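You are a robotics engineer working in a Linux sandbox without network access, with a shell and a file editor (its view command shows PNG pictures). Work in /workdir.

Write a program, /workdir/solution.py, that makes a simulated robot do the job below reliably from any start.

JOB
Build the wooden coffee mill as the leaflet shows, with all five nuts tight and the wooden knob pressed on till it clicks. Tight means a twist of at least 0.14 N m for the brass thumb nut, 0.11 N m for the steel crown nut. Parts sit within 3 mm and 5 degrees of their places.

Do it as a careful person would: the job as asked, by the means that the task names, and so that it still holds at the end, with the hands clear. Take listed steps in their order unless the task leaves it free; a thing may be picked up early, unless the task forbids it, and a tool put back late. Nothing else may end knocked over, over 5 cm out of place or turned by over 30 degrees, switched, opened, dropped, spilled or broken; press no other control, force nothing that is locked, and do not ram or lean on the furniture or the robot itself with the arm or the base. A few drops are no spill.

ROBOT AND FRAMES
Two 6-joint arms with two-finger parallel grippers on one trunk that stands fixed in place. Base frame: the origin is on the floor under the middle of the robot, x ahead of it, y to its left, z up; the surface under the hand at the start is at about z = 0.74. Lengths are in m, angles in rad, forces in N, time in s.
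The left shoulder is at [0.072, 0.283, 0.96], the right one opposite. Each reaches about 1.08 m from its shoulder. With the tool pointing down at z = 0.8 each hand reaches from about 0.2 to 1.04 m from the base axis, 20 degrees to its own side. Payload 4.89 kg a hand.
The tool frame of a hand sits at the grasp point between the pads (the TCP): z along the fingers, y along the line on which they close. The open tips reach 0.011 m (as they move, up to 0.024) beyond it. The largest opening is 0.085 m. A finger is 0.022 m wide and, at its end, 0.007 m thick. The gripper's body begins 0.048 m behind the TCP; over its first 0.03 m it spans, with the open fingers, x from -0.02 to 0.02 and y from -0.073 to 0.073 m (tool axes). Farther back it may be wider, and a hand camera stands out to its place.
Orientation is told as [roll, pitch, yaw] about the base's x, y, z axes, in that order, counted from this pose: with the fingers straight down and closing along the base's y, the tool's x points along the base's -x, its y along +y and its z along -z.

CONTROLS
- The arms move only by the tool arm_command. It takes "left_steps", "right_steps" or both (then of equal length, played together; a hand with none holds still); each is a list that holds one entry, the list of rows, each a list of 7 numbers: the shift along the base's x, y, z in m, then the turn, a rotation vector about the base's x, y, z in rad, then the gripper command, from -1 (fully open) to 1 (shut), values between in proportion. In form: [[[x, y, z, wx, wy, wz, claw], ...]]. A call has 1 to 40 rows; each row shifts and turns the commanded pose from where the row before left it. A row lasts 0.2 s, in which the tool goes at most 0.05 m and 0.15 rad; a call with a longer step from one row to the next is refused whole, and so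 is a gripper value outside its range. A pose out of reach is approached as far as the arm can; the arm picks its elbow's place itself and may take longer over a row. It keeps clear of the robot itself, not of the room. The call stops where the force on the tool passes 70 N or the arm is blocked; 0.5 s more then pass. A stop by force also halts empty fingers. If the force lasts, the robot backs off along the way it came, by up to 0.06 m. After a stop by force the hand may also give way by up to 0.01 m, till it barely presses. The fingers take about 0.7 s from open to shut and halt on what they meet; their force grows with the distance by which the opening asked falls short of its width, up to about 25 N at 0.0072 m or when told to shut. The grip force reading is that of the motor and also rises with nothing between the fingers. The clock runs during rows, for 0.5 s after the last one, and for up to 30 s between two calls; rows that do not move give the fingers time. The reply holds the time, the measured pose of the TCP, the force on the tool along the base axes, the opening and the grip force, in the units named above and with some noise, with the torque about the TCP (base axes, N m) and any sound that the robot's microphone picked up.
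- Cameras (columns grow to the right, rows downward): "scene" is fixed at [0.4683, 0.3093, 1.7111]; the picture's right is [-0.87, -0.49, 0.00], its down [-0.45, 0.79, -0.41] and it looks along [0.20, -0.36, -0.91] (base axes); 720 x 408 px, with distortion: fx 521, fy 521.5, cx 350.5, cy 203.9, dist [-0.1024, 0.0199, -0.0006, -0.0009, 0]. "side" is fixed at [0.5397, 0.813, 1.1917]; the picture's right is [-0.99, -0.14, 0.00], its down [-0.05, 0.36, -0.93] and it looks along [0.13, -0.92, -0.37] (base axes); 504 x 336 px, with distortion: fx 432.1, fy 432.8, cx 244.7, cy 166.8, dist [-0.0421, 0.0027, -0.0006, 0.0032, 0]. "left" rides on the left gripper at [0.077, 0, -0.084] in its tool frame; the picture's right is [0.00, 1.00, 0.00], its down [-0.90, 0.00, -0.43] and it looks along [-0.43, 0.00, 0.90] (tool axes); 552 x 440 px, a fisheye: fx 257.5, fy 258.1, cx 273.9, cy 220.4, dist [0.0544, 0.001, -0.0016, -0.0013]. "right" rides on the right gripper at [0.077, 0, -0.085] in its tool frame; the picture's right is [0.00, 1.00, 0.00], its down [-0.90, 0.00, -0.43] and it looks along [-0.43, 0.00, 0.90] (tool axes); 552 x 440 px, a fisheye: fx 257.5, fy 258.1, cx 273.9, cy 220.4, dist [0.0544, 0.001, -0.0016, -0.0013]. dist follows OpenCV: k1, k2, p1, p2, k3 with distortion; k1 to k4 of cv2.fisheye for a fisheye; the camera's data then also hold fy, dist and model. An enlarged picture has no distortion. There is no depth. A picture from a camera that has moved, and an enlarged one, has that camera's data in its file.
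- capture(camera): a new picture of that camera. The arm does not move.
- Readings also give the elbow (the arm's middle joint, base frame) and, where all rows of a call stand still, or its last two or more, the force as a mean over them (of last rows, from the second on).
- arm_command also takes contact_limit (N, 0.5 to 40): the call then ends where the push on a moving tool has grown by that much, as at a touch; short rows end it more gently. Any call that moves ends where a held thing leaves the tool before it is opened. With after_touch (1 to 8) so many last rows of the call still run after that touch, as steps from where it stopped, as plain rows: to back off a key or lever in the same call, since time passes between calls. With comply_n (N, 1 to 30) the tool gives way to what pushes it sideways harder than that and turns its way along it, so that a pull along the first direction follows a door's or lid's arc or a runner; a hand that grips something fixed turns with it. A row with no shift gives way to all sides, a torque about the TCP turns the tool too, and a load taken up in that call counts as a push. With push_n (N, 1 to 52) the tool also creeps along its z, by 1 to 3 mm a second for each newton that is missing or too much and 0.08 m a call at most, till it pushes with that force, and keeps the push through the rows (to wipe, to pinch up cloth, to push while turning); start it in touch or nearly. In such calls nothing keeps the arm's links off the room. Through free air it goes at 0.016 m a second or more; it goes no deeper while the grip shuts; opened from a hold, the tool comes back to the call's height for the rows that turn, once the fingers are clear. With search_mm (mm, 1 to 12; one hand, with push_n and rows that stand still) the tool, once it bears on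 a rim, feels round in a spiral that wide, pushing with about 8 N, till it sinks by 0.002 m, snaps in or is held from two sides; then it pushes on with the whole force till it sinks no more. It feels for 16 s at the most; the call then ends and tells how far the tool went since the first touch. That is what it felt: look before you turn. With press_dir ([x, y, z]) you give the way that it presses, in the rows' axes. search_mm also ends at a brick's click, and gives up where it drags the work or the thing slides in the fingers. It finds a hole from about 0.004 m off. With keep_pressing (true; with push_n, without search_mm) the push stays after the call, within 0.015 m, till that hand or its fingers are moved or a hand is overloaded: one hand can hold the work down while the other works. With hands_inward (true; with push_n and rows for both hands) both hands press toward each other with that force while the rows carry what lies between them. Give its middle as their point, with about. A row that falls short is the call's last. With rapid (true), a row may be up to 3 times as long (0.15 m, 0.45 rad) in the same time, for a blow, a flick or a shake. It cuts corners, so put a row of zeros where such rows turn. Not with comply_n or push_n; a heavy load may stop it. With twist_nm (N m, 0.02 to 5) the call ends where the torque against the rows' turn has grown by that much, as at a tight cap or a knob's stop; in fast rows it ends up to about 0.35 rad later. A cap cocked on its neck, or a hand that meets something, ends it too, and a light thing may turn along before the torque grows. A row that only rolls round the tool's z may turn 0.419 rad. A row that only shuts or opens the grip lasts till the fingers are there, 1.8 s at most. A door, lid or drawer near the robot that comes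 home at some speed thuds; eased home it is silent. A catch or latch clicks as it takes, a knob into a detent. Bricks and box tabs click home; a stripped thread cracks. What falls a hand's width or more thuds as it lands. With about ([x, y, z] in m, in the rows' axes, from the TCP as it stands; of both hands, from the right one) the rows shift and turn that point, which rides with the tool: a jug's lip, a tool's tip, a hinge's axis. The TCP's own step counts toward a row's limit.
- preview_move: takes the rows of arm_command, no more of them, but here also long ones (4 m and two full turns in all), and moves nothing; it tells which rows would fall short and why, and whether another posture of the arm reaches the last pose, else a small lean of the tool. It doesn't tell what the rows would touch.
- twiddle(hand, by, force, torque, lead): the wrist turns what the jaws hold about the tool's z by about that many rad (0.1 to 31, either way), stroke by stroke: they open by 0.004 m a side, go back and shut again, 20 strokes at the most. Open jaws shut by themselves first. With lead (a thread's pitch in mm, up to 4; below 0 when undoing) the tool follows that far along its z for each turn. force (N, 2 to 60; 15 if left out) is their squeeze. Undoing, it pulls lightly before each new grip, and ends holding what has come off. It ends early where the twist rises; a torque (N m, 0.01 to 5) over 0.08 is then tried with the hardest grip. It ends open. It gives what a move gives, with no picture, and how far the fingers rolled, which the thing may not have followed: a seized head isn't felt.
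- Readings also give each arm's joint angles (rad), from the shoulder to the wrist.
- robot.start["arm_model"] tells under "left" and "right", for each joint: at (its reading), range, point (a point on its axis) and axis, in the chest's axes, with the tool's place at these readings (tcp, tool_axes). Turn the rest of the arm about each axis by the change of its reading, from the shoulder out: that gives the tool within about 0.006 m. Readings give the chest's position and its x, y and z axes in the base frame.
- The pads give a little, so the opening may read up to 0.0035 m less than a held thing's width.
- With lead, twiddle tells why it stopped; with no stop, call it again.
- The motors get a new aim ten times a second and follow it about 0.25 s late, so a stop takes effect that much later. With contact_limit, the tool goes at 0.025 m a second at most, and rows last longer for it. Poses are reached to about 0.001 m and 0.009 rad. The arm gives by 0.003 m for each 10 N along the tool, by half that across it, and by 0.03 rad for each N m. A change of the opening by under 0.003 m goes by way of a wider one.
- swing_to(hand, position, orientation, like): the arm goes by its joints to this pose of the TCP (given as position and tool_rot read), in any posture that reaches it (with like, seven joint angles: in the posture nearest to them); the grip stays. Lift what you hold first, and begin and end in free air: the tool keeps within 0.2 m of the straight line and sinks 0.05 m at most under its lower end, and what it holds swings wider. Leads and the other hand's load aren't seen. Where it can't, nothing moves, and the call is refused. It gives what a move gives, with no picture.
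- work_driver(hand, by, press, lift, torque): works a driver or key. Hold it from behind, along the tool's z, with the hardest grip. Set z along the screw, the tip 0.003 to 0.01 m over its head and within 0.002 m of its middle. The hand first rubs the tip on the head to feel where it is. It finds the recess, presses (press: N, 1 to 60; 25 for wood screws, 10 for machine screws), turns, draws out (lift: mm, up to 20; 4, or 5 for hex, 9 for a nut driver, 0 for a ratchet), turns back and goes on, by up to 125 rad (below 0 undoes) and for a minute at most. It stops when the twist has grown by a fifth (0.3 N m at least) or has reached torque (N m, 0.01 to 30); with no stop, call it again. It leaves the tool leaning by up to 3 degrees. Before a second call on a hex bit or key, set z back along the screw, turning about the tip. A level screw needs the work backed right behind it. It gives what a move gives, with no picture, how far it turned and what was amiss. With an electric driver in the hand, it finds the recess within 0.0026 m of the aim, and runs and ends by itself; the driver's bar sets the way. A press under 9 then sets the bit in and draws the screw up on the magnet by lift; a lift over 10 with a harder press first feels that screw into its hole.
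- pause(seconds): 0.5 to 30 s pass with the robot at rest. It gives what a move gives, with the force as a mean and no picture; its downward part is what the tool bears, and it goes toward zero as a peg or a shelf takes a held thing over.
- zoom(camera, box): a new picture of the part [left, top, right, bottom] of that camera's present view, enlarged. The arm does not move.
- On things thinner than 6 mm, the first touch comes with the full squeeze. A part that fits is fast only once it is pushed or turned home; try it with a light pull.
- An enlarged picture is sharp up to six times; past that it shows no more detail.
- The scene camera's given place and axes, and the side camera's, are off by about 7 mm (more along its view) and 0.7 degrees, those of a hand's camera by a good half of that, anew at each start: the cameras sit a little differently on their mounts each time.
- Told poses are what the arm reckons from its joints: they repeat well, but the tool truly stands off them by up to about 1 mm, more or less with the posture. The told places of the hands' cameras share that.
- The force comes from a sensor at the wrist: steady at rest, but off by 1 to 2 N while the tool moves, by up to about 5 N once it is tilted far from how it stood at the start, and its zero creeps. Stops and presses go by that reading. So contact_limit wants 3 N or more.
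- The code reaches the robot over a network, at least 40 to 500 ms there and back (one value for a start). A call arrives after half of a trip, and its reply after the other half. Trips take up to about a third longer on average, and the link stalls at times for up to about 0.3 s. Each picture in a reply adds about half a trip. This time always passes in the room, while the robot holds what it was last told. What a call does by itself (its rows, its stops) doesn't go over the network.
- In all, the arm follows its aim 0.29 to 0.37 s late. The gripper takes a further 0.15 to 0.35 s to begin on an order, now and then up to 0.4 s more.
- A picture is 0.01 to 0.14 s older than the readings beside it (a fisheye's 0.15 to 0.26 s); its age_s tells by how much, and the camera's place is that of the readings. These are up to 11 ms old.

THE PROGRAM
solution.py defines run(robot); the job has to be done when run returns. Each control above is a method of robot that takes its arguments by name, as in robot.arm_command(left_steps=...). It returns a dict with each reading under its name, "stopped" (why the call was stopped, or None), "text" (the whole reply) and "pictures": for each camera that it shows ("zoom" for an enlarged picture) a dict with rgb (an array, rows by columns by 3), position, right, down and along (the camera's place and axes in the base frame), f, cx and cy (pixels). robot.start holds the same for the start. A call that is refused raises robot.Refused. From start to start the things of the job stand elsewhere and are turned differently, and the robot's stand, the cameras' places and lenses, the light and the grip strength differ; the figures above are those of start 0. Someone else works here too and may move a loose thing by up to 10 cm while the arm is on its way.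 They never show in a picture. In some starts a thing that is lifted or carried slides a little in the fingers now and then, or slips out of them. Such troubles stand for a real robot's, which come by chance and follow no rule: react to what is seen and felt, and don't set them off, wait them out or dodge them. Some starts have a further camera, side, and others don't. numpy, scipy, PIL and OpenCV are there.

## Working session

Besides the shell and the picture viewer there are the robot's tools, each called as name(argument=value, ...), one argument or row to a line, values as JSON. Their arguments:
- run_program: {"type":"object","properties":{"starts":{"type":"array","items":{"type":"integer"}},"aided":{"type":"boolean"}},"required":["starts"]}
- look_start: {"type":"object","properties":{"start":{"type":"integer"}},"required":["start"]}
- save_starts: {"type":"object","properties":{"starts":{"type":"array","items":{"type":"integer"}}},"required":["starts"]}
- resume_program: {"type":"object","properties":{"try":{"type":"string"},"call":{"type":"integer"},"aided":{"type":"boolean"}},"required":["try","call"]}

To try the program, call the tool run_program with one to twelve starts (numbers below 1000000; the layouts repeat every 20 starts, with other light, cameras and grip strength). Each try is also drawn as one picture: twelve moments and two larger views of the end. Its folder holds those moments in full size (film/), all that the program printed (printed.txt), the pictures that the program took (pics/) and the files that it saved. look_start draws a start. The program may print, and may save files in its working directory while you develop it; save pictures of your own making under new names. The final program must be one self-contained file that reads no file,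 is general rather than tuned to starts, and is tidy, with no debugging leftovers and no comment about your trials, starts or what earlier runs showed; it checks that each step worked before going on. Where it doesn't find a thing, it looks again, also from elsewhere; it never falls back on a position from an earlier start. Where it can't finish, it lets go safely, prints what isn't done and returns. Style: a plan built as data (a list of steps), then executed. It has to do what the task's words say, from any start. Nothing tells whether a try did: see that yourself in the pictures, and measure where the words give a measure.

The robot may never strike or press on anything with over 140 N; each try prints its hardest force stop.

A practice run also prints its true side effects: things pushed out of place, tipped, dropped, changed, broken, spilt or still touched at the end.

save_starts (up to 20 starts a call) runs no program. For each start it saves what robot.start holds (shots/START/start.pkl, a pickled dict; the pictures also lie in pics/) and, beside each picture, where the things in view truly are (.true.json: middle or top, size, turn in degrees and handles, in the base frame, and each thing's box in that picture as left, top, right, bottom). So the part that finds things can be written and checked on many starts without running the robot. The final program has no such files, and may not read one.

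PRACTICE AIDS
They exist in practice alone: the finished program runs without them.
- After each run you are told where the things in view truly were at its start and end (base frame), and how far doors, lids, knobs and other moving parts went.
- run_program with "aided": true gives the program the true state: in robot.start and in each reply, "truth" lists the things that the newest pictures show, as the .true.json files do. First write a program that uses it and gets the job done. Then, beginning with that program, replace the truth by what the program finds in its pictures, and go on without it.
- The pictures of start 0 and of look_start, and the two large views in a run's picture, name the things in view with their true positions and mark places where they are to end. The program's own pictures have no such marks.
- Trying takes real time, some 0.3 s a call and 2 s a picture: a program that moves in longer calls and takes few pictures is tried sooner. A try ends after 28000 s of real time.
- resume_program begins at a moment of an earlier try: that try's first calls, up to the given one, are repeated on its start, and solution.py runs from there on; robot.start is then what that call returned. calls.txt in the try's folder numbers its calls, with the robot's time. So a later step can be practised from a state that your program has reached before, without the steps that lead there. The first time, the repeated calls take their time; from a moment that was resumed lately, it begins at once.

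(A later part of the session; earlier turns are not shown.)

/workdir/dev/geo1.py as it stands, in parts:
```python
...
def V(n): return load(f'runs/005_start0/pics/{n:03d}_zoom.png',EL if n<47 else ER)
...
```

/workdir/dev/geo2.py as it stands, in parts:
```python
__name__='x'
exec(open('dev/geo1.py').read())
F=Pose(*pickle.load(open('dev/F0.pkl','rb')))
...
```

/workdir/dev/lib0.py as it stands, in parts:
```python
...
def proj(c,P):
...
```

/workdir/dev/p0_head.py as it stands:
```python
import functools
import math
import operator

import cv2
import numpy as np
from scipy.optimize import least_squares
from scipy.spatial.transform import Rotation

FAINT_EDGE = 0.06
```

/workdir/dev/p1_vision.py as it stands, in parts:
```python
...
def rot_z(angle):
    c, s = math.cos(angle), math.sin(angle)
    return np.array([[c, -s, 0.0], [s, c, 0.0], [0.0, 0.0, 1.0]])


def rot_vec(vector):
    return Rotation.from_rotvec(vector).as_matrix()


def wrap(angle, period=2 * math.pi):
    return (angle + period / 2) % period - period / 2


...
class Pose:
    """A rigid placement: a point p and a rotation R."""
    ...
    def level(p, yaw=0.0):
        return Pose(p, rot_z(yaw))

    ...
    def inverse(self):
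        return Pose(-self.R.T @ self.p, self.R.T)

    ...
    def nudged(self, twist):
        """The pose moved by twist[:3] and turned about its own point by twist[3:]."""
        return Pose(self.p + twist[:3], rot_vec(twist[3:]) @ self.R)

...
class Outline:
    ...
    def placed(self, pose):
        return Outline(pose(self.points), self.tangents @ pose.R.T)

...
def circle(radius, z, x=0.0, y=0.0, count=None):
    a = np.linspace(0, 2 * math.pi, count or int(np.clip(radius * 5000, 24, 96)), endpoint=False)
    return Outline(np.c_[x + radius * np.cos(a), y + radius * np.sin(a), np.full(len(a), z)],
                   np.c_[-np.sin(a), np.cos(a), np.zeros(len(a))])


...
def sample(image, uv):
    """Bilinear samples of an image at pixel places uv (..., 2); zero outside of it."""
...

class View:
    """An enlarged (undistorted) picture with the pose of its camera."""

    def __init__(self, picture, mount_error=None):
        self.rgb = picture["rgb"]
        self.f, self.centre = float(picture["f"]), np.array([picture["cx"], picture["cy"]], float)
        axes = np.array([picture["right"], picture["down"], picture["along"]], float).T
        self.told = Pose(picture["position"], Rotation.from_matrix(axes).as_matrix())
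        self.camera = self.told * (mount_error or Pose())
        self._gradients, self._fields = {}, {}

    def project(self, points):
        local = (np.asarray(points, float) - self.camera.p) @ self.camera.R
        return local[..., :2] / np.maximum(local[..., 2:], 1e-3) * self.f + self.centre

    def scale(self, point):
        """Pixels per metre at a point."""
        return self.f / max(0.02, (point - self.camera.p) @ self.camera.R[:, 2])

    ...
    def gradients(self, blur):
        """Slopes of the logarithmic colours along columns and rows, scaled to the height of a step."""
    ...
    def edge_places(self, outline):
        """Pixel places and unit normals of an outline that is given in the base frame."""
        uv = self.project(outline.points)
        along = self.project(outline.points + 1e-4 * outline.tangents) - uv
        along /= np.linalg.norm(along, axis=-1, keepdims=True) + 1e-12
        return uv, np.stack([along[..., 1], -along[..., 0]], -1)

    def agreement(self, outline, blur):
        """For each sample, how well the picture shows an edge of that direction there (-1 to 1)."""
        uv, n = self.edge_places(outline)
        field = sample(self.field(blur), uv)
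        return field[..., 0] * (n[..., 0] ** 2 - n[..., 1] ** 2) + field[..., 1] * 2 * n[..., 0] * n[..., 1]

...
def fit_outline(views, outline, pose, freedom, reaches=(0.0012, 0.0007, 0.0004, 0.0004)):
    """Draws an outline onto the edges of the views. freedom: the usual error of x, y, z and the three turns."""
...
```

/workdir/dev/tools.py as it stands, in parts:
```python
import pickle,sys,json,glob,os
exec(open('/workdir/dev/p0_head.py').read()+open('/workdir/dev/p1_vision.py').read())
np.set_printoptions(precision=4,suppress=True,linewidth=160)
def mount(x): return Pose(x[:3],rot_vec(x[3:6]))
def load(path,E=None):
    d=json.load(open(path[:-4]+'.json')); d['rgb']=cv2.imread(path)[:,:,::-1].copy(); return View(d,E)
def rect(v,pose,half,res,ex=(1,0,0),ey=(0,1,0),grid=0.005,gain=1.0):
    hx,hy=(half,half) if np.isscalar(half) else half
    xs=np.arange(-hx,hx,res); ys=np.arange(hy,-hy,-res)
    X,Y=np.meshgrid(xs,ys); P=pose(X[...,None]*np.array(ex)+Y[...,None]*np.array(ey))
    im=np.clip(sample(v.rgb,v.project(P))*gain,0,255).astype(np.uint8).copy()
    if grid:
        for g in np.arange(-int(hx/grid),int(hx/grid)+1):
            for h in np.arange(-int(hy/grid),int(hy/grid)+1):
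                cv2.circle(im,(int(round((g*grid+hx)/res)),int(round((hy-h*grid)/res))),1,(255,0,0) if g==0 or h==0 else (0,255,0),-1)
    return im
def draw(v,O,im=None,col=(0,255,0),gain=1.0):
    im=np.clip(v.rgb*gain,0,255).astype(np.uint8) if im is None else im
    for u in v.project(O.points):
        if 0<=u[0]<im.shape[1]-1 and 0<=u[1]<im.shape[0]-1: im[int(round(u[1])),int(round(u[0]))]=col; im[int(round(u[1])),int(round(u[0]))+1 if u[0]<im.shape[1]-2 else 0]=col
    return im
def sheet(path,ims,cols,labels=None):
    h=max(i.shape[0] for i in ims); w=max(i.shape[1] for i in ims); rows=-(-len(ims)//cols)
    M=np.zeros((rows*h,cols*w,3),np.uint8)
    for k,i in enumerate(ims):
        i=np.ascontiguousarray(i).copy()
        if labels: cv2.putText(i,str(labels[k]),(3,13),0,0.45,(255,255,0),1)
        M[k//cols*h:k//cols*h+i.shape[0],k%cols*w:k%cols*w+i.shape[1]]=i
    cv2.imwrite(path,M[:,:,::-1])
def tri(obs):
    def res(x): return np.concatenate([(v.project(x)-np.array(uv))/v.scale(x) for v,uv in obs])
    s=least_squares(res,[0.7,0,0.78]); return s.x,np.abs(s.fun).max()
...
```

View /workdir/my/m.png

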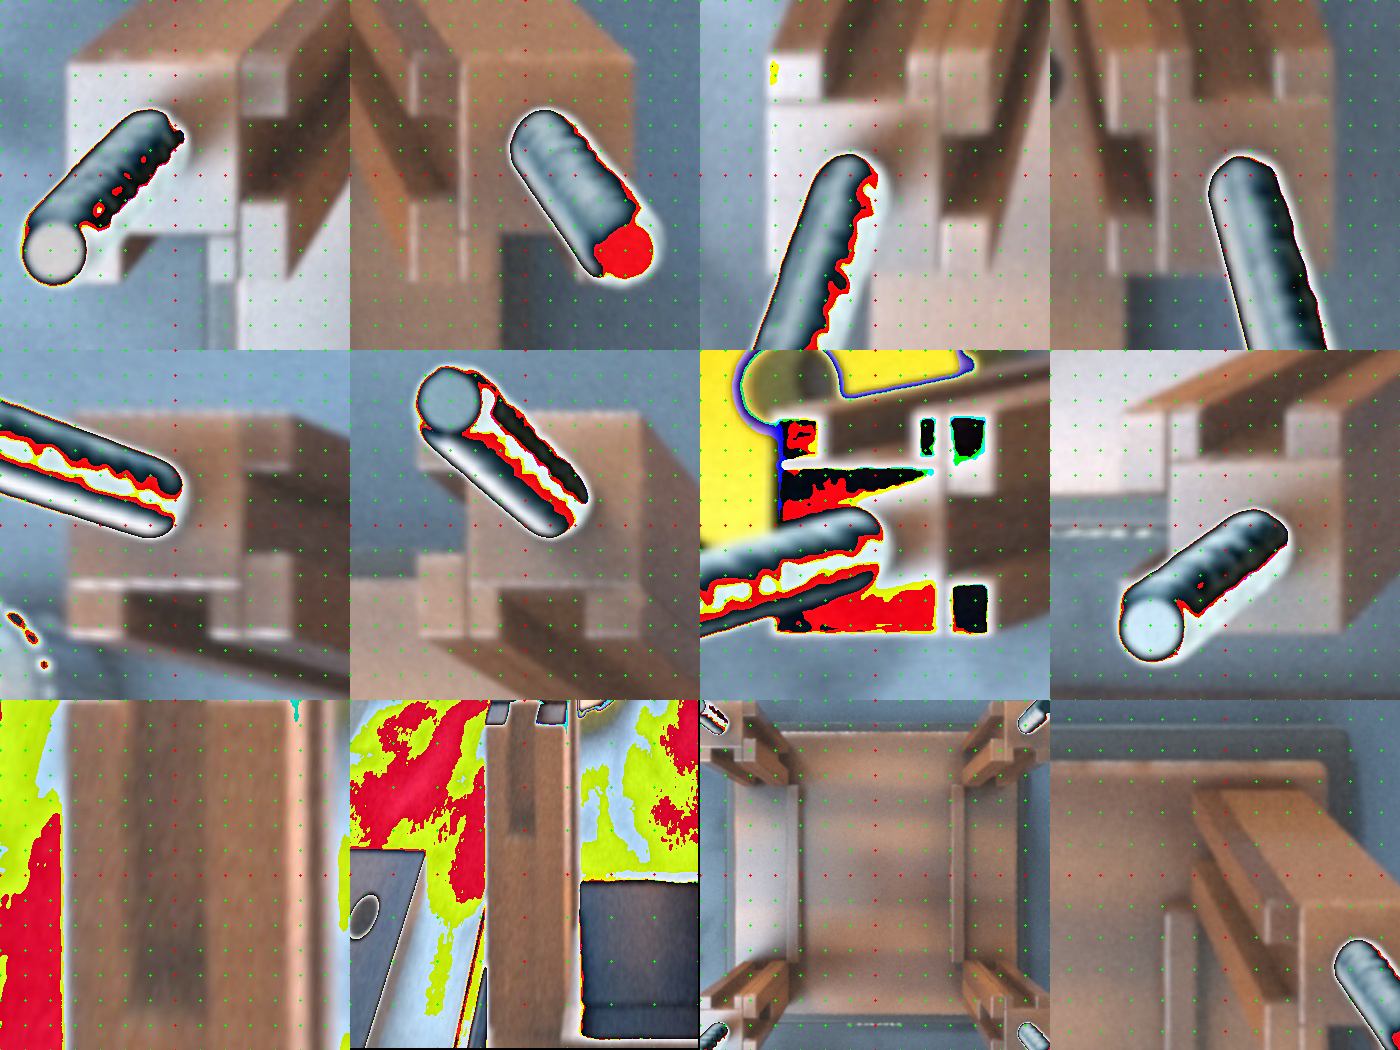

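```bash
cd /workdir; sed -i 's/sample(v.rgb,v.project(P))\*gain/sample(v.rgb,v.project(P))*float(gain)/; s/np.clip(v.rgb\*gain/np.clip(v.rgb*float(gain)/' dev/tools.py; cat > dev/geo3.py <<'E'
__name__='x'
exec(open('dev/geo1.py').read())
from scipy.ndimage import maximum_filter
Z0=0.74-0.0011
def profile(name,ns,P,r0,z0,rmax,zmax):
    vs=[V(n) for n in ns]
    best=max(((vs[0].agreement(circle(r0,z0).placed(Pose([P[0]+dx,P[1]+dy,Z0])),3).mean(),dx,dy) for dx in np.arange(-.008,.008,.0004) for dy in np.arange(-.008,.008,.0004)))
    ps,s=fit_outline(vs[:1],circle(r0,z0),Pose([P[0]+best[1],P[1]+best[2],Z0]),[.005,.005,0,0,0,0])
    rs=np.arange(0.002,rmax,0.0001); zs=np.arange(-0.001,zmax,0.0002)
    def sc(r,z):
        O=circle(r,z,count=60).placed(ps); t=0
        for v in vs:
            uv,n=v.edge_places(O); gx,gy=(sample(g,uv) for g in v.gradients(1.2)); a=np.linalg.norm(gx*n[:,:1]+gy*n[:,1:],axis=1); b=np.linalg.norm(gx*n[:,1:]-gy*n[:,:1],axis=1)
            t+=np.sqrt(np.maximum(a-b,0)).mean()
        return t/2
    S=np.array([[sc(r,z) for r in rs] for z in zs]); pk=np.argwhere((S==maximum_filter(S,(9,5)))&(S>0.2))
    pk=sorted(pk,key=lambda k:-S[tuple(k)])[:7]
    print(name,ps.p,[(round(rs[j]*1000,1),round(zs[i]*1000,1),round(float(S[i,j]),2)) for i,j in pk].__repr__().replace('np.float64',''))
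profile('burr',(50,54),(0.737,-0.297),0.024,0.024,0.026,0.027)
profile('hopper',(58,61),(0.859,-0.209),0.038,0.04,0.04,0.043)
profile('spacer',(65,69),(0.592,-0.217),0.009,0.012,0.011,0.014)
profile('wheel',(72,76),(0.767,-0.102),0.006,0.008,0.022,0.01)
profile('lock',(80,83),(0.565,-0.086),0.013,0.008,0.015,0.01)
profile('nut',(94,98),(0.647,-0.239),0.003,0.013,0.013,0.015)
profile('crown',(102,105),(0.678,-0.123),0.011,0.009,0.014,0.02)
profile('knob',(109,112),(0.742,0.123),0.012,0.024,0.014,0.034)
E
python3 dev/geo3.py
cat > dev/geo4.py <<'E'
__name__='x'
exec(open('dev/geo1.py').read())
Z0=0.739
ims=[]
Pl=Pose.level([0.8568,0.0045,Z0+0.01],-math.pi/2)
ims.append(rect(V(41),Pl,0.065,0.00025,gain=1.5))
Dr=Pose.level([0.572,0.11,Z0+0.042],math.radians(-150))
ims.append(rect(V(19),Dr,0.065,0.00025,gain=1.5))
ims.append(rect(V(23),Dr,0.065,0.00025,gain=1.5))
Cr=Pose.level([0.4955,-0.169,Z0+0.008],math.radians(32))
ims.append(rect(V(87),Cr,(0.045,0.045),0.000173,gain=1.5))
ims.append(rect(V(91),Cr,(0.045,0.045),0.000173,gain=1.5))
ims.append(rect(V(30),Pose.level([0.899,0.1055,Z0+0.095],math.radians(45)),0.03,0.000115,ex=(1,0,0),ey=(0,0,1),gain=1.5))
sheet('my/m.png',ims,3)
print('spindle tip',tri([(V(27),(257,432)),(V(30),(812-552,528))]))
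print('sq top',tri([(V(27),(279,375)),(V(30),(803-552,462))]), tri([(V(27),(240,374)),(V(30),(832-552,470))]))
print('pin',tri([(V(87),(929-552,426)),(V(91),(1425-1104,405))]))
print('hub',tri([(V(87),(729-552,197)),(V(91),(1299-1104,199))]),tri([(V(87),(815-552,146)),(V(91),(1403-1104,182))]))
print('arm end',tri([(V(87),(911-552,438)),(V(91),(1405-1104,342))]))
print('drawer',[Dr.inverse()(tri([(V(19),a),(V(23),b)])[0]) for a,b in (((683-552,1604-1104),(1423-1104,1574-1104)),((1013-552,1484-1104),(1573-1104,1396-1104)),((1031-552,1474-1104),(1581-1104,1378-1104)))])
for k,(a,b) in enumerate((((1233-1104,97),(41,778-552)),((1511-1104,101),(222,620-552)),((1213-1104,283),(120,956-552)),((1527-1104,290),(330,831-552)))): print('rack',tri([(V(34),a),(V(38),b)]))
E
python3 dev/geo4.py
```

```text
burr [ 0.7367 -0.2966  0.7389] [((14.9), (24.6), 1.08), ((23.9), (24.4), 1.04), ((4.5), (3.2), 0.53), ((7.1), (2.6), 0.52), ((8.9), (20.4), 0.42), ((3.5), (3.4), 0.4), ((24.1), (19.0), 0.39)]
hopper [ 0.8584 -0.2092  0.7389] [((35.3), (38.4), 0.82), ((37.3), (38.2), 0.75), ((36.6), (39.6), 0.64), ((5.2), (40.6), 0.63), ((15.2), (9.8), 0.51), ((35.6), (42.8), 0.48), ((35.7), (41.8), 0.48)]
spacer [ 0.5908 -0.2172  0.7389] [((5.4), (11.6), 1.09), ((9.0), (12.2), 0.99), ((6.2), (12.4), 0.7), ((6.4), (10.8), 0.46), ((4.9), (4.8), 0.43), ((5.3), (1.8), 0.4), ((7.3), (13.4), 0.39)]
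wheel [ 0.7663 -0.1028  0.7389] [((5.7), (8.0), 0.7), ((20.2), (8.2), 0.53), ((5.2), (0.6), 0.36), ((4.8), (3.2), 0.29), ((6.7), (-0.6), 0.29), ((20.2), (1.0), 0.27), ((19.6), (-0.6), 0.23)]
lock [ 0.5643 -0.0859  0.7389] [((5.3), (7.6), 0.59), ((6.2), (8.4), 0.55), ((12.9), (8.4), 0.48), ((5.1), (4.8), 0.29), ((6.1), (7.0), 0.28), ((5.2), (2.4), 0.27), ((5.6), (0.2), 0.26)]
nut [ 0.6463 -0.2389  0.7389] [((3.2), (13.6), 0.84), ((11.2), (13.6), 0.64), ((2.6), (7.4), 0.37), ((2.6), (9.8), 0.36), ((2.0), (12.6), 0.34), ((4.3), (8.6), 0.34), ((2.0), (4.2), 0.32)]
crown [ 0.679  -0.1194  0.7389] [((9.2), (13.4), 0.45), ((10.5), (5.8), 0.41), ((10.7), (12.0), 0.32), ((10.7), (8.4), 0.32), ((12.3), (7.6), 0.31), ((10.5), (9.6), 0.31), ((11.0), (10.2), 0.31)]
knob [0.7422 0.1312 0.7389] [((8.5), (32.6), 0.31), ((12.1), (27.6), 0.3), ((10.8), (26.2), 0.25), ((11.3), (26.6), 0.24), ((7.7), (31.4), 0.24), ((13.6), (28.6), 0.24), ((13.3), (28.2), 0.23)]
spindle tip (array([0.8994, 0.105 , 0.8586]), np.float64(0.0002483051608774282))
sq top (array([0.8939, 0.1084, 0.8492]), np.float64(0.0005137380134638964)) (array([0.9018, 0.1031, 0.8428]), np.float64(0.0031611477286581685))
pin (array([ 0.5234, -0.1519,  0.765 ]), np.float64(3.175723918557267e-05))
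hub (array([ 0.4824, -0.1892,  0.751 ]), np.float64(0.00012894291084012002)) (array([ 0.4729, -0.1727,  0.7506]), np.float64(0.00019054477616766764))
arm end (array([ 0.5322, -0.1535,  0.7446]), np.float64(0.00014410087134005334))
drawer [array([-0.0281,  0.0534, -0.0036]), array([-0.0334, -0.0301,  0.0008]), array([-0.0334, -0.0345, -0.    ])]
rack (array([0.796 , 0.136 , 0.7704]), np.float64(0.0020304629354399154))
rack (array([0.7973, 0.2124, 0.7694]), np.float64(0.002125265853060372))
rack (array([0.8319, 0.1355, 0.8144]), np.float64(0.001843156039801711))
rack (array([0.8337, 0.2121, 0.8145]), np.float64(0.0018668626519455353))
```

View /workdir/my/m.png

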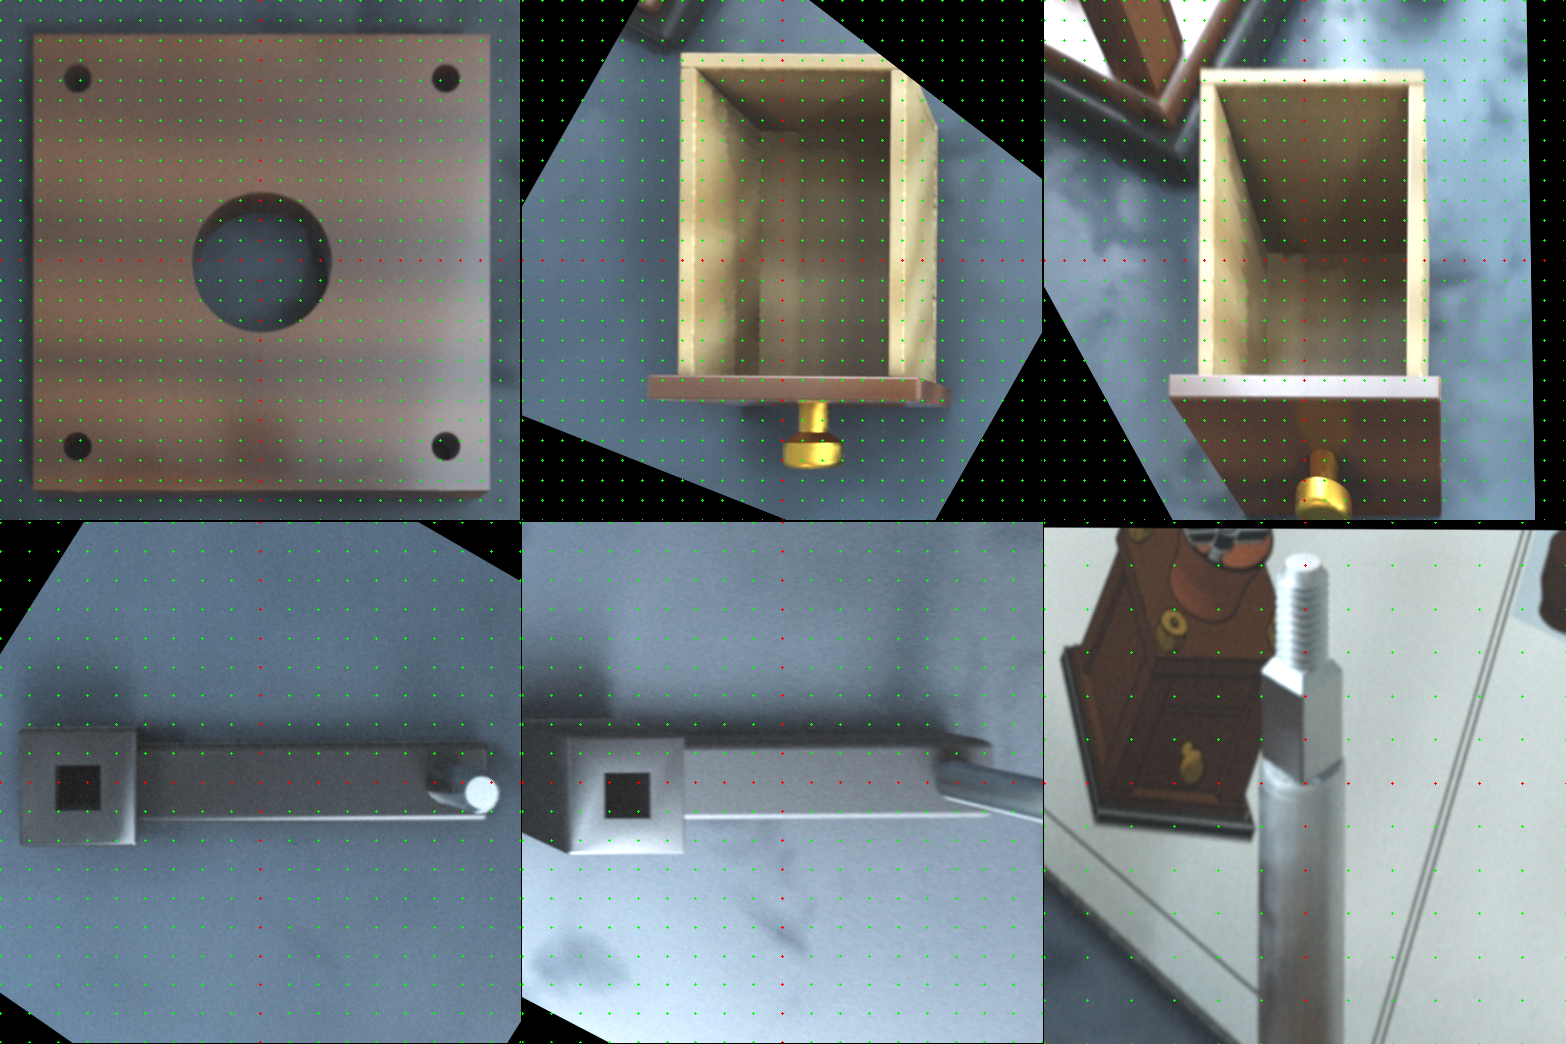

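```bash
cd /workdir; cat > dev/t.py <<'E'
exec(open('dev/tools.py').read())
R0=np.diag([-1.0,1.0,-1.0])
D=pickle.load(open('runs/006_start0/cal.pkl','rb'))
for arm in ('right','left'):
    M=[]
    for n,P,p,R,q,z in D:
        if n!=arm: continue
        m=Pose(p,R@R0).inverse()*View(z).told
        M.append(np.r_[m.p*1000,Rotation.from_matrix(m.R).as_euler('xyz')*1000])
    M=np.array(M); print(arm,M.mean(0),M.std(0))
for i in range(6):
    s=pickle.load(open(f'shots/{i}/start.pkl','rb'))
    for arm in ('right','left'):
        m=Pose(s[arm+'_position'],Rotation.from_euler('xyz',s[arm+'_tool_rot']).as_matrix()).inverse()*View(s['pictures'][arm]).told
        print(i,arm,np.r_[m.p*1000,Rotation.from_matrix(m.R).as_euler('xyz')*1000].round(1))
E
python3 dev/t.py
```

```text
right [ -76.964     0.4948   83.7559 2697.8342   -0.3297 1569.6924] [0.7281 0.7986 0.1567 1.8331 1.911  0.5176]
left [ -77.0149   -0.0753   85.0457 2697.9746   -0.1794 1569.8312] [0.2775 0.2172 0.1536 2.1705 2.1244 0.974 ]
0 right [ -77.1    1.3   84.  2700.3    1.5 1570.7]
0 left [ -77.5   -0.3   85.1 2698.5   -0.  1570.1]
1 right [ -75.7    0.2   83.9 2696.5   -1.1 1572.5]
1 left [ -77.3    0.4   84.9 2695.6    0.1 1572. ]
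2 right [ -78.    -0.1   83.7 2698.2   -0.8 1571.2]
2 left [ -76.2   -0.2   85.1 2698.1   -0.  1571.1]
3 right [ -76.4    0.7   84.1 2697.6   -1.  1570.9]
3 left [ -77.1    0.3   84.9 2696.5   -0.5 1571.4]
4 right [ -78.2    0.    83.7 2697.1    0.5 1572.6]
4 left [ -75.9    0.    83.7 2697.4    0.7 1571.6]
5 right [ -77.5    1.4   84.  2696.4    1.8 1570.4]
5 left [ -77.1   -0.2   85.2 2695.7    0.7 1569.9]
```

```bash
cd /workdir; cat > dev/t.py <<'E'
exec(open('dev/tools.py').read())
R0=np.diag([-1.0,1.0,-1.0])
D=pickle.load(open('runs/006_start0/cal.pkl','rb'))
for arm,zz in (('right',0.0838),('left',0.085)):
    for n,P,p,R,q,z in D:
        if n!=arm: continue
        H=Pose(p,R@R0); t=View(z).told
        M=Pose([-0.077,0,zz],Rotation.from_euler('xyz',[2.6979,0,math.pi/2]).as_matrix())
        H2=t*M.inverse()
        print(arm,round(H.yaw,2),'tcp from cam - reading',((H2.p-H.p)*1000).round(1),'rot',(Rotation.from_matrix(H2.R@H.R.T).as_rotvec()*1000).round(1),'read rp',(Rotation.from_matrix(H.R).as_euler('xyz')*1000).round(1)[:2],'cam rp',(Rotation.from_matrix(H2.R).as_euler('xyz')*1000).round(1)[:2])
E
python3 dev/t.py
```

```text
right 0.0 tcp from cam - reading [-0.4  1.   0. ] rot [ 0.7  1.5 -0.2] read rp [-4.  7.] cam rp [-3.3  8.5]
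right 1.2 tcp from cam - reading [-0.3  1.   0. ] rot [ 1.6  2.9 -1.6] read rp [-2.  0.] cam rp [ 1.2 -0.4]
right 2.4 tcp from cam - reading [-0.6  1.1  0.4] rot [ 0.7  3.7 -1.2] read rp [ 0. -2.] cam rp [ 2.  -5.2]
right 1.2 tcp from cam - reading [-0.4  1.  -0.3] rot [ 0.7  3.  -0.4] read rp [4. 1.] cam rp [7.  1.5]
right 0.01 tcp from cam - reading [-0.5  1.  -0.1] rot [-0.6  1.1  0.1] read rp [-5.  0.] cam rp [-5.6  1.1]
right -1.2 tcp from cam - reading [-0.5  0.9 -0.1] rot [-0.8  3.  -1.1] read rp [ 9. -2.] cam rp [ 5.9 -1.7]
right -2.4 tcp from cam - reading [-0.6  1.1  0.3] rot [-1.1  3.  -1.5] read rp [-5. -2.] cam rp [-6.3 -5. ]
right -2.4 tcp from cam - reading [-1.1  1.1 -0.1] rot [-1.6  3.8 -0.7] read rp [-2.  2.] cam rp [-3.4 -1.9]
right -1.2 tcp from cam - reading [-0.8  1.1 -0. ] rot [-2.2  1.3 -1.5] read rp [5. 2.] cam rp [3.  0.4]
right -0.0 tcp from cam - reading [-0.5  1.  -0. ] rot [-0.8  0.6 -1.3] read rp [-5.  2.] cam rp [-5.8  2.6]
right 1.2 tcp from cam - reading [-0.3  1.3 -0.1] rot [ 0.9  1.9 -1.6] read rp [ 2. -2.] cam rp [ 4.1 -2.1]
right 2.4 tcp from cam - reading [-0.8  1.2  0.2] rot [-0.9  3.5 -0.9] read rp [ 2. -4.] cam rp [ 5. -6.]
right 1.2 tcp from cam - reading [-0.7  1.1 -0.1] rot [ 1.4  2.8 -1.4] read rp [ 0. -1.] cam rp [ 3.1 -1.3]
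right -0.0 tcp from cam - reading [-0.1  0.8 -0.1] rot [ 0.3  1.5 -1.1] read rp [3. 2.] cam rp [3.3 3.5]
right 0.0 tcp from cam - reading [-0.3  0.9  0.2] rot [ 0.5  0.1 -1.4] read rp [-7.  2.] cam rp [-6.5  2.1]
right 0.0 tcp from cam - reading [-0.3  0.8 -0.4] rot [-2.4  1.7 -1. ] read rp [ 4. -3.] cam rp [ 1.6 -1.3]
right 0.0 tcp from cam - reading [-0.2  1.1 -0.3] rot [ 0.5  1.2 -2. ] read rp [-2.  0.] cam rp [-1.5  1.2]
right -0.0 tcp from cam - reading [ 0.2  1.4 -0.3] rot [-0.5  2.9 -0.5] read rp [  2. 396.] cam rp [  1.4 398.9]
right -0.0 tcp from cam - reading [-0.7  1.2 -0.4] rot [ 0.   1.8 -1.5] read rp [  -2. -292.] cam rp [  -2.  -290.2]
left 0.0 tcp from cam - reading [-0.5 -0.3 -0. ] rot [ 0.1  1.8 -2. ] read rp [-2. -7.] cam rp [-1.9 -5.2]
left 1.2 tcp from cam - reading [-0.6 -0.2 -0.1] rot [ 2.7  4.1 -1. ] read rp [0. 0.] cam rp [ 4.8 -1. ]
left 2.4 tcp from cam - reading [-0.5  0.2  0.3] rot [ 0.7  4.3 -0.6] read rp [-3.  0.] cam rp [-0.6 -3.6]
left 1.2 tcp from cam - reading [-0.4 -0.1 -0.1] rot [1.5 1.4 0.3] read rp [5. 2.] cam rp [6.8 1. ]
left -0.0 tcp from cam - reading [-0.6 -0.1 -0.2] rot [-1.1  2.3 -0.5] read rp [2. 2.] cam rp [0.9 4.3]
left -1.2 tcp from cam - reading [-0.4 -0.4  0.3] rot [-2.4  2.3 -0. ] read rp [ 0. -1.] cam rp [-3.1 -2.4]
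left -2.4 tcp from cam - reading [-0.7 -0.3  0.4] rot [-0.8  3.7  0.8] read rp [0. 0.] cam rp [-1.9 -3.3]
left -2.4 tcp from cam - reading [-0.6 -0.2  0.4] rot [-0.3  3.9 -0.6] read rp [0. 0.] cam rp [-2.4 -3.1]
left -1.2 tcp from cam - reading [-0.5 -0.8  0.3] rot [-0.6  2.4 -0.6] read rp [-7.  0.] cam rp [-9.5  0.3]
left 0.0 tcp from cam - reading [-0.2 -0.3 -0.3] rot [-0.6  1.2 -1.9] read rp [-2.  0.] cam rp [-2.6  1.2]
left 1.2 tcp from cam - reading [-0.4  0.2  0.2] rot [ 1.3  2.5 -2.8] read rp [ 3. -1.] cam rp [ 5.8 -1.3]
left 2.4 tcp from cam - reading [-0.3 -0.1  0.5] rot [-0.1  5.4 -2.3] read rp [-2.  0.] cam rp [ 1.7 -3.9]
left 1.2 tcp from cam - reading [-0.3  0.1 -0.2] rot [-0.3  2.2  0.1] read rp [5. 0.] cam rp [6.9 1.1]
left 0.0 tcp from cam - reading [-0.1 -0.5  0. ] rot [-0.9  2.4 -1.1] read rp [-2.  0.] cam rp [-2.9  2.4]
left -0.01 tcp from cam - reading [-0.3 -0.3 -0.1] rot [-0.4  1.5 -1.2] read rp [ 0. -3.] cam rp [-0.4 -1.5]
left 0.0 tcp from cam - reading [-0.3 -0.3  0.1] rot [-0.6  2.  -1.1] read rp [0. 5.] cam rp [-0.6  7. ]
left -0.0 tcp from cam - reading [-0.2 -0.6 -0.3] rot [-0.1  1.6 -2.7] read rp [ 0. -2.] cam rp [-0.1 -0.4]
left -0.0 tcp from cam - reading [-0.5  0.   0. ] rot [ 0.4  2.3 -0.5] read rp [ -4. 398.] cam rp [ -3.6 400.3]
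left 0.01 tcp from cam - reading [ 0.1 -0.3 -0.2] rot [-0.7  2.3 -1. ] read rp [   2. -299.] cam rp [   1.3 -296.7]
```

```bash
cd /workdir; cat > dev/t.py <<'E'
exec(open('dev/tools.py').read())
R0=np.diag([-1.0,1.0,-1.0])
D=pickle.load(open('runs/006_start0/cal.pkl','rb'))
init={'right':[2.05,-0.43,-5.51,-7.93,-3.93,0.58,-0.45,1.89,-1.2],'left':[1.72,-0.35,5.93,2.83,2.96,-5.72,-2.54,3.92,-0.85]}
for arm,zz in (('right',0.0838),('left',0.085)):
    M=Pose([-0.077,0,zz],Rotation.from_euler('xyz',[2.6979,0,math.pi/2]).as_matrix())
    x0=np.array(init[arm])/1000; obs=[]
    for n,P,p,R,q,z in D:
        if n!=arm: continue
        v=View(z,mount(x0)); ps,sup=fit_outline([v],circle(0.0032,0),Pose(np.array(P)+x0[6:]),[.005,.005,0,0,0,0]); P0=np.array(P)
        obs.append((v,v.project(ps.p),Pose(p,R@R0),np.array(q)))
    for mode in ('told','read','readpos+camrot','told+baserot','read+baserot','readpos+camrot+baserot'):
        def res(x):
            r=[]
            for v,uv,H,q in obs:
                Hc=v.told*M.inverse()
                h=Hc if mode.startswith('told') else (Pose(H.p,Hc.R) if 'camrot' in mode else H)
                if 'baserot' in mode: h=h.nudged(np.r_[0,0,0,x[9:11],0])
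                v.camera=h*M*mount(x); r+=list((v.project(P0+x[6:9])-uv)/v.scale(P0)*1000)
            return np.array(r)
        s=least_squares(res,np.r_[x0,0,0],x_scale=1e-3)
        print(arm,mode,(s.x*1000).round(2),'rms',s.fun.std().round(3))
E
python3 dev/t.py
```

```text
right told [ 2.09 -0.53 -5.56 -8.28 -4.03  0.48 -0.46  1.89 -1.19  0.    0.  ] rms 0.206
right read [  2.02  -0.14  -6.46 -10.04  -3.79   0.95   0.45   0.92   0.56   0.     0.  ] rms 0.172
right readpos+camrot [ 2.03  0.14 -6.99 -9.06 -3.94 -0.18  0.11  0.83  0.64  0.    0.  ] rms 0.149
right told+baserot [ 1.95 -0.4  -5.69 -7.97 -3.43  0.69 -0.16  1.66 -1.02 -1.68 -2.11] rms 0.158
right read+baserot [  1.97  -0.31  -6.4  -10.65  -3.52   0.92   0.26   0.65   0.47  -2.01   1.45] rms 0.12
right readpos+camrot+baserot [ 1.95  0.19 -7.05 -8.98 -3.61 -0.09  0.23  0.69  0.71 -1.07 -0.88] rms 0.132
left told [ 1.82 -0.25  5.97  3.16  2.74 -5.99 -2.52  3.96 -0.86  0.    0.  ] rms 0.163
left read [ 1.64 -0.21  6.43  2.35  2.91 -4.8  -1.49  4.18 -1.07  0.    0.  ] rms 0.143
left readpos+camrot [ 1.74 -0.67  6.41  1.63  2.92 -6.39 -2.06  4.17 -1.34  0.    0.  ] rms 0.176
left told+baserot [ 1.79  0.07  5.81  4.    2.9  -5.94 -2.1   4.06 -0.65  0.59 -2.44] rms 0.149
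left read+baserot [ 1.6  -0.12  6.38  2.56  3.04 -4.73 -1.36  4.15 -1.   -0.21 -0.75] rms 0.141
left readpos+camrot+baserot [ 1.67 -0.2   6.18  2.86  3.18 -6.29 -1.43  4.29 -1.02  0.68 -3.6 ] rms 0.149
```

```bash
cd /workdir; cat > dev/t.py <<'E'
import sys,json; sys.path.insert(0,'dev')
from lib0 import *
from scipy.optimize import least_squares
def L(p): 
    d=json.load(open(p)); return {k:(np.array(v) if isinstance(v,list) else v) for k,v in d.items()}
a=L('runs/003_start0/pics/000_scene.json'); b=L('runs/003_start0/pics/002_left.json')
for ua,ub in (((40,163),(304,352)),((194,0),(51,332)),((276,117),(67,152))):
    s=least_squares(lambda x:np.r_[proj(a,x)[0]-ua,proj(b,x)[0]-ub],[1,0,0.9]); print(s.x.round(3),s.fun.round(1))
E
python3 dev/t.py
```

```text
[1.092 0.214 1.006] [ 0.3 -0.9  0.8 -0.3]
[ 1.061 -0.178  1.023] [ 4.6 -0.8  3.9  1.7]
[ 0.899 -0.15   0.791] [3.8 1.3 1.6 2.6]
```

```bash
cd /workdir; python3 - <<'E'
s=open('dev/p1_vision.py').read()
old=s[s.index('class View:'):s.index('        self._gradients, self._fields = {}, {}')]
new='''def camera_pose(picture):
    axes = np.array([picture["right"], picture["down"], picture["along"]], float).T
    return Pose(picture["position"], Rotation.from_matrix(axes).as_matrix())


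class View:
    """An enlarged (undistorted) picture of a hand's camera, and where that hand stood."""

    def __init__(self, picture, hand_pose, mount):
        self.rgb = np.ascontiguousarray(picture["rgb"], np.uint8)
        self.f, self.centre = float(picture["f"]), np.array([picture["cx"], picture["cy"]], float)
        self.hand_pose, self.camera = hand_pose, hand_pose * mount
'''
s=s.replace(old,new)
open('dev/p1_vision.py','w').write(s)
E
cat > dev/p2_hand.py <<'E'


# ---------------------------------------------------------------- the hands

def fisheye_pixels(lens, local):
    """Where points, given in the camera's axes, lie in its plain picture."""
    radius = np.hypot(local[:, 0], local[:, 1]) + 1e-9
    angle = np.arctan2(radius, local[:, 2])
    bent = angle * (1 + sum(k * angle ** (2 * i + 2) for i, k in enumerate(lens["dist"])))
    return local[:, :2] * (bent / radius)[:, None] * (lens["f"], lens["fy"]) + (lens["cx"], lens["cy"])


class Hand:
    """One arm with its gripper and camera. Its pose has x away from the camera, y along the grip and z up the wrist."""

    def __init__(self, robot, side):
        self.robot, self.side = robot, side
        self.sign = 1 if side == "left" else -1
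        self.claw, self.yaw = -1.0, 0.0
        self.read(robot.start)
        self.lens = robot.start["pictures"][side]
        self.mount = self.pose.inverse() * camera_pose(self.lens)

    def read(self, reply):
        side = self.side
        self.reply = reply
        self.pose = Pose(reply[side + "_position"], Rotation.from_euler("xyz", reply[side + "_tool_rot"]).as_matrix())
        self.yaw += wrap(self.pose.yaw - self.yaw)
        self.opening = reply[side + "_opening"]
        self.force = np.array(reply.get(side + "_mean force", reply[side + "_contact_force"]), float)
        return reply

    def send(self, rows, **options):
        """Plays rows of [shift, turn] with the present claw; a stop ends them."""
        rows = [[float(value) for value in row] + [self.claw] for row in rows]
        for first in range(0, len(rows), 40):
            part = rows[first:first + 40]
            self.yaw += 0.5 * sum(row[5] for row in part)
            reply = self.read(self.robot.arm_command(**{self.side + "_steps": [part]}, **options))
            if reply["stopped"]:
                break
        return reply

    def rows_through(self, poses, speed=0.045):
        """Eased rows through the poses. Turns about the vertical never pass the wrist's stop."""
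        rows, here, yaw = [], self.pose, self.yaw
        for pose in poses:
            goal_yaw = wrap(pose.yaw + self.sign * YAW_MIDDLE) - self.sign * YAW_MIDDLE
            lean = [Rotation.from_matrix(rot_z(-a) @ p.R).as_rotvec() for a, p in ((yaw, here), (goal_yaw, pose))]
            turn = abs(goal_yaw - yaw) + np.linalg.norm(lean[1] - lean[0])
            length = max(np.linalg.norm(pose.p - here.p) / speed, turn / 0.14)
            weights = np.ones(max(1, math.ceil(length)))
            if length > 0.6:
                weights = np.r_[0.5, np.ones(max(0, math.ceil(length) - 1)), 0.5]
            last = here
            for s in np.cumsum(weights) / weights.sum():
                step = Pose(here.p + s * (pose.p - here.p),
                            rot_z(yaw + s * (goal_yaw - yaw)) @ rot_vec(lean[0] + s * (lean[1] - lean[0])))
                rows.append(np.r_[step.p - last.p, Rotation.from_matrix(step.R @ last.R.T).as_rotvec()])
                last = step
            here, yaw = pose, goal_yaw
        return rows

    def move(self, *poses, speed=0.045, rest=1, **options):
        return self.send(self.rows_through(poses, speed) + [np.zeros(6)] * rest, **options)

    def camera_at(self, point, yaw=0.0, pitch=0.0):
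        """The hand's pose that brings its camera to a point."""
        R = rot_z(yaw) @ rot_vec([0.0, pitch, 0.0])
        return Pose(np.asarray(point, float) - R @ self.mount.p, R)

    def look(self, points):
        """An enlarged picture that holds the points."""
        uv = fisheye_pixels(self.lens, (self.pose * self.mount).inverse()(np.asarray(points, float)))
        rows, columns = self.lens["rgb"].shape[:2]
        low = np.clip(np.floor(uv.min(0)), 0, (columns - 25, rows - 25))
        high = np.clip(np.ceil(uv.max(0)), low + 24, (columns - 1, rows - 1))
        reply = self.robot.zoom(camera=self.side, box=[int(v) for v in (*low, *high)])
        return View(reply["pictures"]["zoom"], self.pose, self.mount)
E
cat >> dev/p0_head.py <<'E'
TABLE = 0.74
YAW_MIDDLE = 0.35
E
cat > dev/dbg.py <<'E'


import pickle as _pk
_look=Hand.look; _N=[0]; TAG=['']
def _look2(self,points):
    v=_look(self,points); _N[0]+=1
    _pk.dump(dict(side=self.side,tag=TAG[0],hp=v.hand_pose.p,hR=v.hand_pose.R,mp=self.mount.p,mR=self.mount.R,f=v.f,cx=v.centre[0],cy=v.centre[1],
        jpg=cv2.imencode('.png',v.rgb)[1],t=self.reply['time'],opening=self.opening),open(f'v{_N[0]:03d}.pkl','wb'))
    return v
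Hand.look=_look2
E
cat > dev/t_survey.py <<'E'
def square(x,y,hx,hy,z=TABLE): return [(x+a*hx,y+b*hy,z) for a in (-1,0,1) for b in (-1,0,1)]
def run(robot):
    L,R=Hand(robot,'left'),Hand(robot,'right')
    R.move(Pose.level([R.pose.p[0],R.pose.p[1],1.09]),Pose.level([0.52,-0.33,1.09]))
    L.move(Pose.level([L.pose.p[0],L.pose.p[1],1.09]))
    rows=[(0.45,0,0.45),(0.66,0,0.68),(0.72,-0.25,0.90)]
    for H,y,rr in ((L,0.21,rows),(R,-0.33,rows),(R,-0.06,rows[::-1])):
        if H is R and y==-0.33: L.move(Pose.level([0.5,0.42,1.09]))
        for cx,pitch,x in rr:
            H.move(H.camera_at([cx,y,1.17],0,pitch))
            H.look(square(x,y,0.14,0.15))
E
cat > dev/build.sh <<'E'
#!/bin/bash
cd /workdir; cat dev/p[0-9]_*.py > solution.py; for f in "$@"; do cat dev/$f.py >> solution.py; done; python3 -m py_compile solution.py && wc -l solution.py
E
chmod +x dev/build.sh; dev/build.sh dbg t_survey
```

```text
334 solution.py
```

run_program(
  starts=[0,8,10],
  aided=true,
)

```text
start 0: the program ran to its end; ended at 26 s after 21 calls; force stops 0; side effects: none; picture: runs/008_start0/film.png
truly, at the start (base frame, m): mill frame middle [0.719, 0.01, 0.794], turned 91.0 degrees; grounds drawer middle [0.573, 0.11, 0.761], turned -150.0 degrees; mill wall panel middle [0.833, 0.175, 0.781], turned -91.0 degrees; mill wall panel middle [0.869, 0.174, 0.781], turned -91.0 degrees; mill wall panel middle [0.905, 0.174, 0.781], turned -91.0 degrees; mill front rail middle [0.797, 0.176, 0.759], turned -91.0 degrees; mill top plate middle [0.858, 0.005, 0.745], turned -90.0 degrees; steel ring burr middle [0.737, -0.299, 0.752], turned 25.0 degrees; burr spindle middle [0.9, 0.106, 0.806], turned -91.0 degrees; copper bean hopper middle [0.859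, -0.211, 0.76], turned 66.0 degrees; steel spacer middle [0.592, -0.219, 0.746], turned 93.0 degrees; notched grind wheel middle [0.767, -0.104, 0.744], turned -13.0 degrees; black lock ring middle [0.565, -0.088, 0.744], turned -153.0 degrees; mill crank arm middle [0.496, -0.171, 0.753], turned 32.0 degrees; brass thumb nut middle [0.647, -0.241, 0.746], turned 93.0 degrees; brass thumb nut middle [0.85, -0.101, 0.746], turned 143.0 degrees
truly, at the end (base frame, m): mill frame middle [0.719, 0.01, 0.794], turned 91.0 degrees; grounds drawer middle [0.573, 0.11, 0.761], turned -150.0 degrees; mill wall panel middle [0.833, 0.175, 0.781], turned -91.0 degrees; mill wall panel middle [0.869, 0.174, 0.781], turned -91.0 degrees; mill wall panel middle [0.905, 0.174, 0.781], turned -91.0 degrees; mill front rail middle [0.797, 0.176, 0.759], turned -91.0 degrees; mill top plate middle [0.858, 0.005, 0.745], turned -90.0 degrees; steel ring burr middle [0.737, -0.299, 0.752], turned 25.0 degrees; burr spindle middle [0.9, 0.106, 0.806], turned -91.0 degrees; copper bean hopper middle [0.859, -0.211, 0.76], turned 66.0 degrees; steel spacer middle [0.592, -0.219, 0.746], turned 93.0 degrees; notched grind wheel middle [0.767, -0.104, 0.744], turned -13.0 degrees; black lock ring middle [0.565, -0.088, 0.744], turned -153.0 degrees; mill crank arm middle [0.496, -0.171, 0.753], turned 32.0 degrees; brass thumb nut middle [0.647, -0.241, 0.746], turned 93.0 degrees; brass thumb nut middle [0.85, -0.101, 0.746], turned 143.0 degrees

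start 8: the program ran to its end; ended at 23 s after 21 calls; force stops 0; side effects: none; picture: runs/008_start8/film.png
truly, at the start (base frame, m): mill frame middle [0.432, -0.049, 0.794], turned 92.0 degrees; grounds drawer middle [0.385, 0.09, 0.761], turned -91.0 degrees; mill wall panel middle [0.573, 0.161, 0.781], turned -99.0 degrees; mill wall panel middle [0.609, 0.155, 0.781], turned -99.0 degrees; mill wall panel middle [0.644, 0.15, 0.781], turned -99.0 degrees; mill front rail middle [0.538, 0.166, 0.759], turned -99.0 degrees; mill top plate middle [0.698, -0.078, 0.745], turned -95.0 degrees; steel ring burr middle [0.477, -0.24, 0.752], turned 165.0 degrees; burr spindle middle [0.63, 0.083, 0.806], turned -99.0 degrees; copper bean hopper middle [0.717, -0.283, 0.76], turned -141.0 degrees; steel spacer middle [0.46, -0.144, 0.746], turned 34.0 degrees; notched grind wheel middle [0.593, -0.077, 0.744], turned -25.0 degrees; black lock ring middle [0.562, -0.319, 0.744], turned -173.0 degrees; mill crank arm middle [0.607, -0.181, 0.753], turned -10.0 degrees; brass thumb nut middle [0.608, -0.348, 0.746], turned -8.0 degrees; brass thumb nut middle [0.567, 0.021, 0.746], turned -66.0 degrees
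truly, at the end (base frame, m): mill frame middle [0.432, -0.049, 0.794], turned 92.0 degrees; grounds drawer middle [0.385, 0.09, 0.761], turned -91.0 degrees; mill wall panel middle [0.573, 0.161, 0.781], turned -99.0 degrees; mill wall panel middle [0.609, 0.155, 0.781], turned -99.0 degrees; mill wall panel middle [0.644, 0.15, 0.781], turned -99.0 degrees; mill front rail middle [0.538, 0.166, 0.759], turned -99.0 degrees; mill top plate middle [0.698, -0.078, 0.745], turned -95.0 degrees; steel ring burr middle [0.477, -0.24, 0.752], turned 165.0 degrees; burr spindle middle [0.63, 0.083, 0.806], turned -99.0 degrees; copper bean hopper middle [0.717, -0.283, 0.76], turned -141.0 degrees; steel spacer middle [0.46, -0.144, 0.746], turned 34.0 degrees; notched grind wheel middle [0.593, -0.077, 0.744], turned -25.0 degrees; black lock ring middle [0.562, -0.319, 0.744], turned -173.0 degrees; mill crank arm middle [0.607, -0.181, 0.753], turned -10.0 degrees; brass thumb nut middle [0.608, -0.348, 0.746], turned -8.0 degrees; brass thumb nut middle [0.567, 0.021, 0.746], turned -66.0 degrees

start 10: the program ran to its end; ended at 30 s after 21 calls; force stops 0; side effects: none; picture: runs/008_start10/film.png
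truly, at the start (base frame, m): mill frame middle [0.564, -0.012, 0.794], turned 7.0 degrees; grounds drawer middle [0.415, 0.179, 0.761], turned 45.0 degrees; mill wall panel middle [0.643, 0.186, 0.781], turned -82.0 degrees; mill wall panel middle [0.679, 0.19, 0.781], turned -82.0 degrees; mill wall panel middle [0.715, 0.195, 0.781], turned -82.0 degrees; mill front rail middle [0.608, 0.181, 0.759], turned -82.0 degrees; mill top plate middle [0.708, 0.005, 0.745], turned -90.0 degrees; steel ring burr middle [0.694, -0.125, 0.752], turned -92.0 degrees; burr spindle middle [0.72, 0.127, 0.806], turned -82.0 degrees; copper bean hopper middle [0.699, -0.214, 0.76], turned -84.0 degrees; steel spacer middle [0.36, -0.214, 0.746], turned -27.0 degrees; notched grind wheel middle [0.606, -0.123, 0.744], turned 92.0 degrees; black lock ring middle [0.519, 0.141, 0.744], turned 5.0 degrees; mill crank arm middle [0.865, -0.25, 0.753], turned -10.0 degrees; brass thumb nut middle [0.467, -0.325, 0.746], turned 120.0 degrees; brass thumb nut middle [0.472, -0.131, 0.746], turned -71.0 degrees
truly, at the end (base frame, m): mill frame middle [0.564, -0.012, 0.794], turned 7.0 degrees; grounds drawer middle [0.415, 0.179, 0.761], turned 45.0 degrees; mill wall panel middle [0.643, 0.186, 0.781], turned -82.0 degrees; mill wall panel middle [0.679, 0.19, 0.781], turned -82.0 degrees; mill wall panel middle [0.715, 0.195, 0.781], turned -82.0 degrees; mill front rail middle [0.608, 0.181, 0.759], turned -82.0 degrees; mill top plate middle [0.708, 0.005, 0.745], turned -90.0 degrees; steel ring burr middle [0.694, -0.125, 0.752], turned -92.0 degrees; burr spindle middle [0.72, 0.127, 0.806], turned -82.0 degrees; copper bean hopper middle [0.699, -0.214, 0.76], turned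 -84.0 degrees; steel spacer middle [0.36, -0.214, 0.746], turned -27.0 degrees; notched grind wheel middle [0.606, -0.123, 0.744], turned 92.0 degrees; black lock ring middle [0.519, 0.141, 0.744], turned 5.0 degrees; mill crank arm middle [0.865, -0.25, 0.753], turned -10.0 degrees; brass thumb nut middle [0.467, -0.325, 0.746], turned 120.0 degrees; brass thumb nut middle [0.472, -0.131, 0.746], turned -71.0 degrees
```

```bash
cd /workdir; ls runs; cat >> dev/tools.py <<'E'
def lv(path,mnt=None):
    d=pickle.load(open(path,'rb')); v=View(dict(rgb=cv2.imdecode(d['jpg'],1),f=d['f'],cx=d['cx'],cy=d['cy']),Pose(d['hp'],d['hR']),mnt[d['side']] if mnt else Pose(d['mp'],d['mR'])); v.d=d; v.n=int(path[-7:-4]); return v
def lvs(run,mnt=None): return [lv(p,mnt) for p in sorted(glob.glob(f'/workdir/runs/{run}*/v*.pkl'))]
E
python3 - <<'E'
exec(open('dev/tools.py').read())
vs=lvs('010'); print([(v.f,v.rgb.shape) for v in vs])
sheet('my/m.png',[v.rgb[::-1,::-1] for v in [vs[i] for i in (2,6,5,1,7,4,0,8,3)]],3)
E
```

```text
002_start0
003_start0
004_start0
005_start0
006_start0
007_start0
008_start0
008_start10
008_start8
[]Traceback (most recent call last):
  File "<stdin>", line 3, in <module>
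IndexError: list index out of range
```

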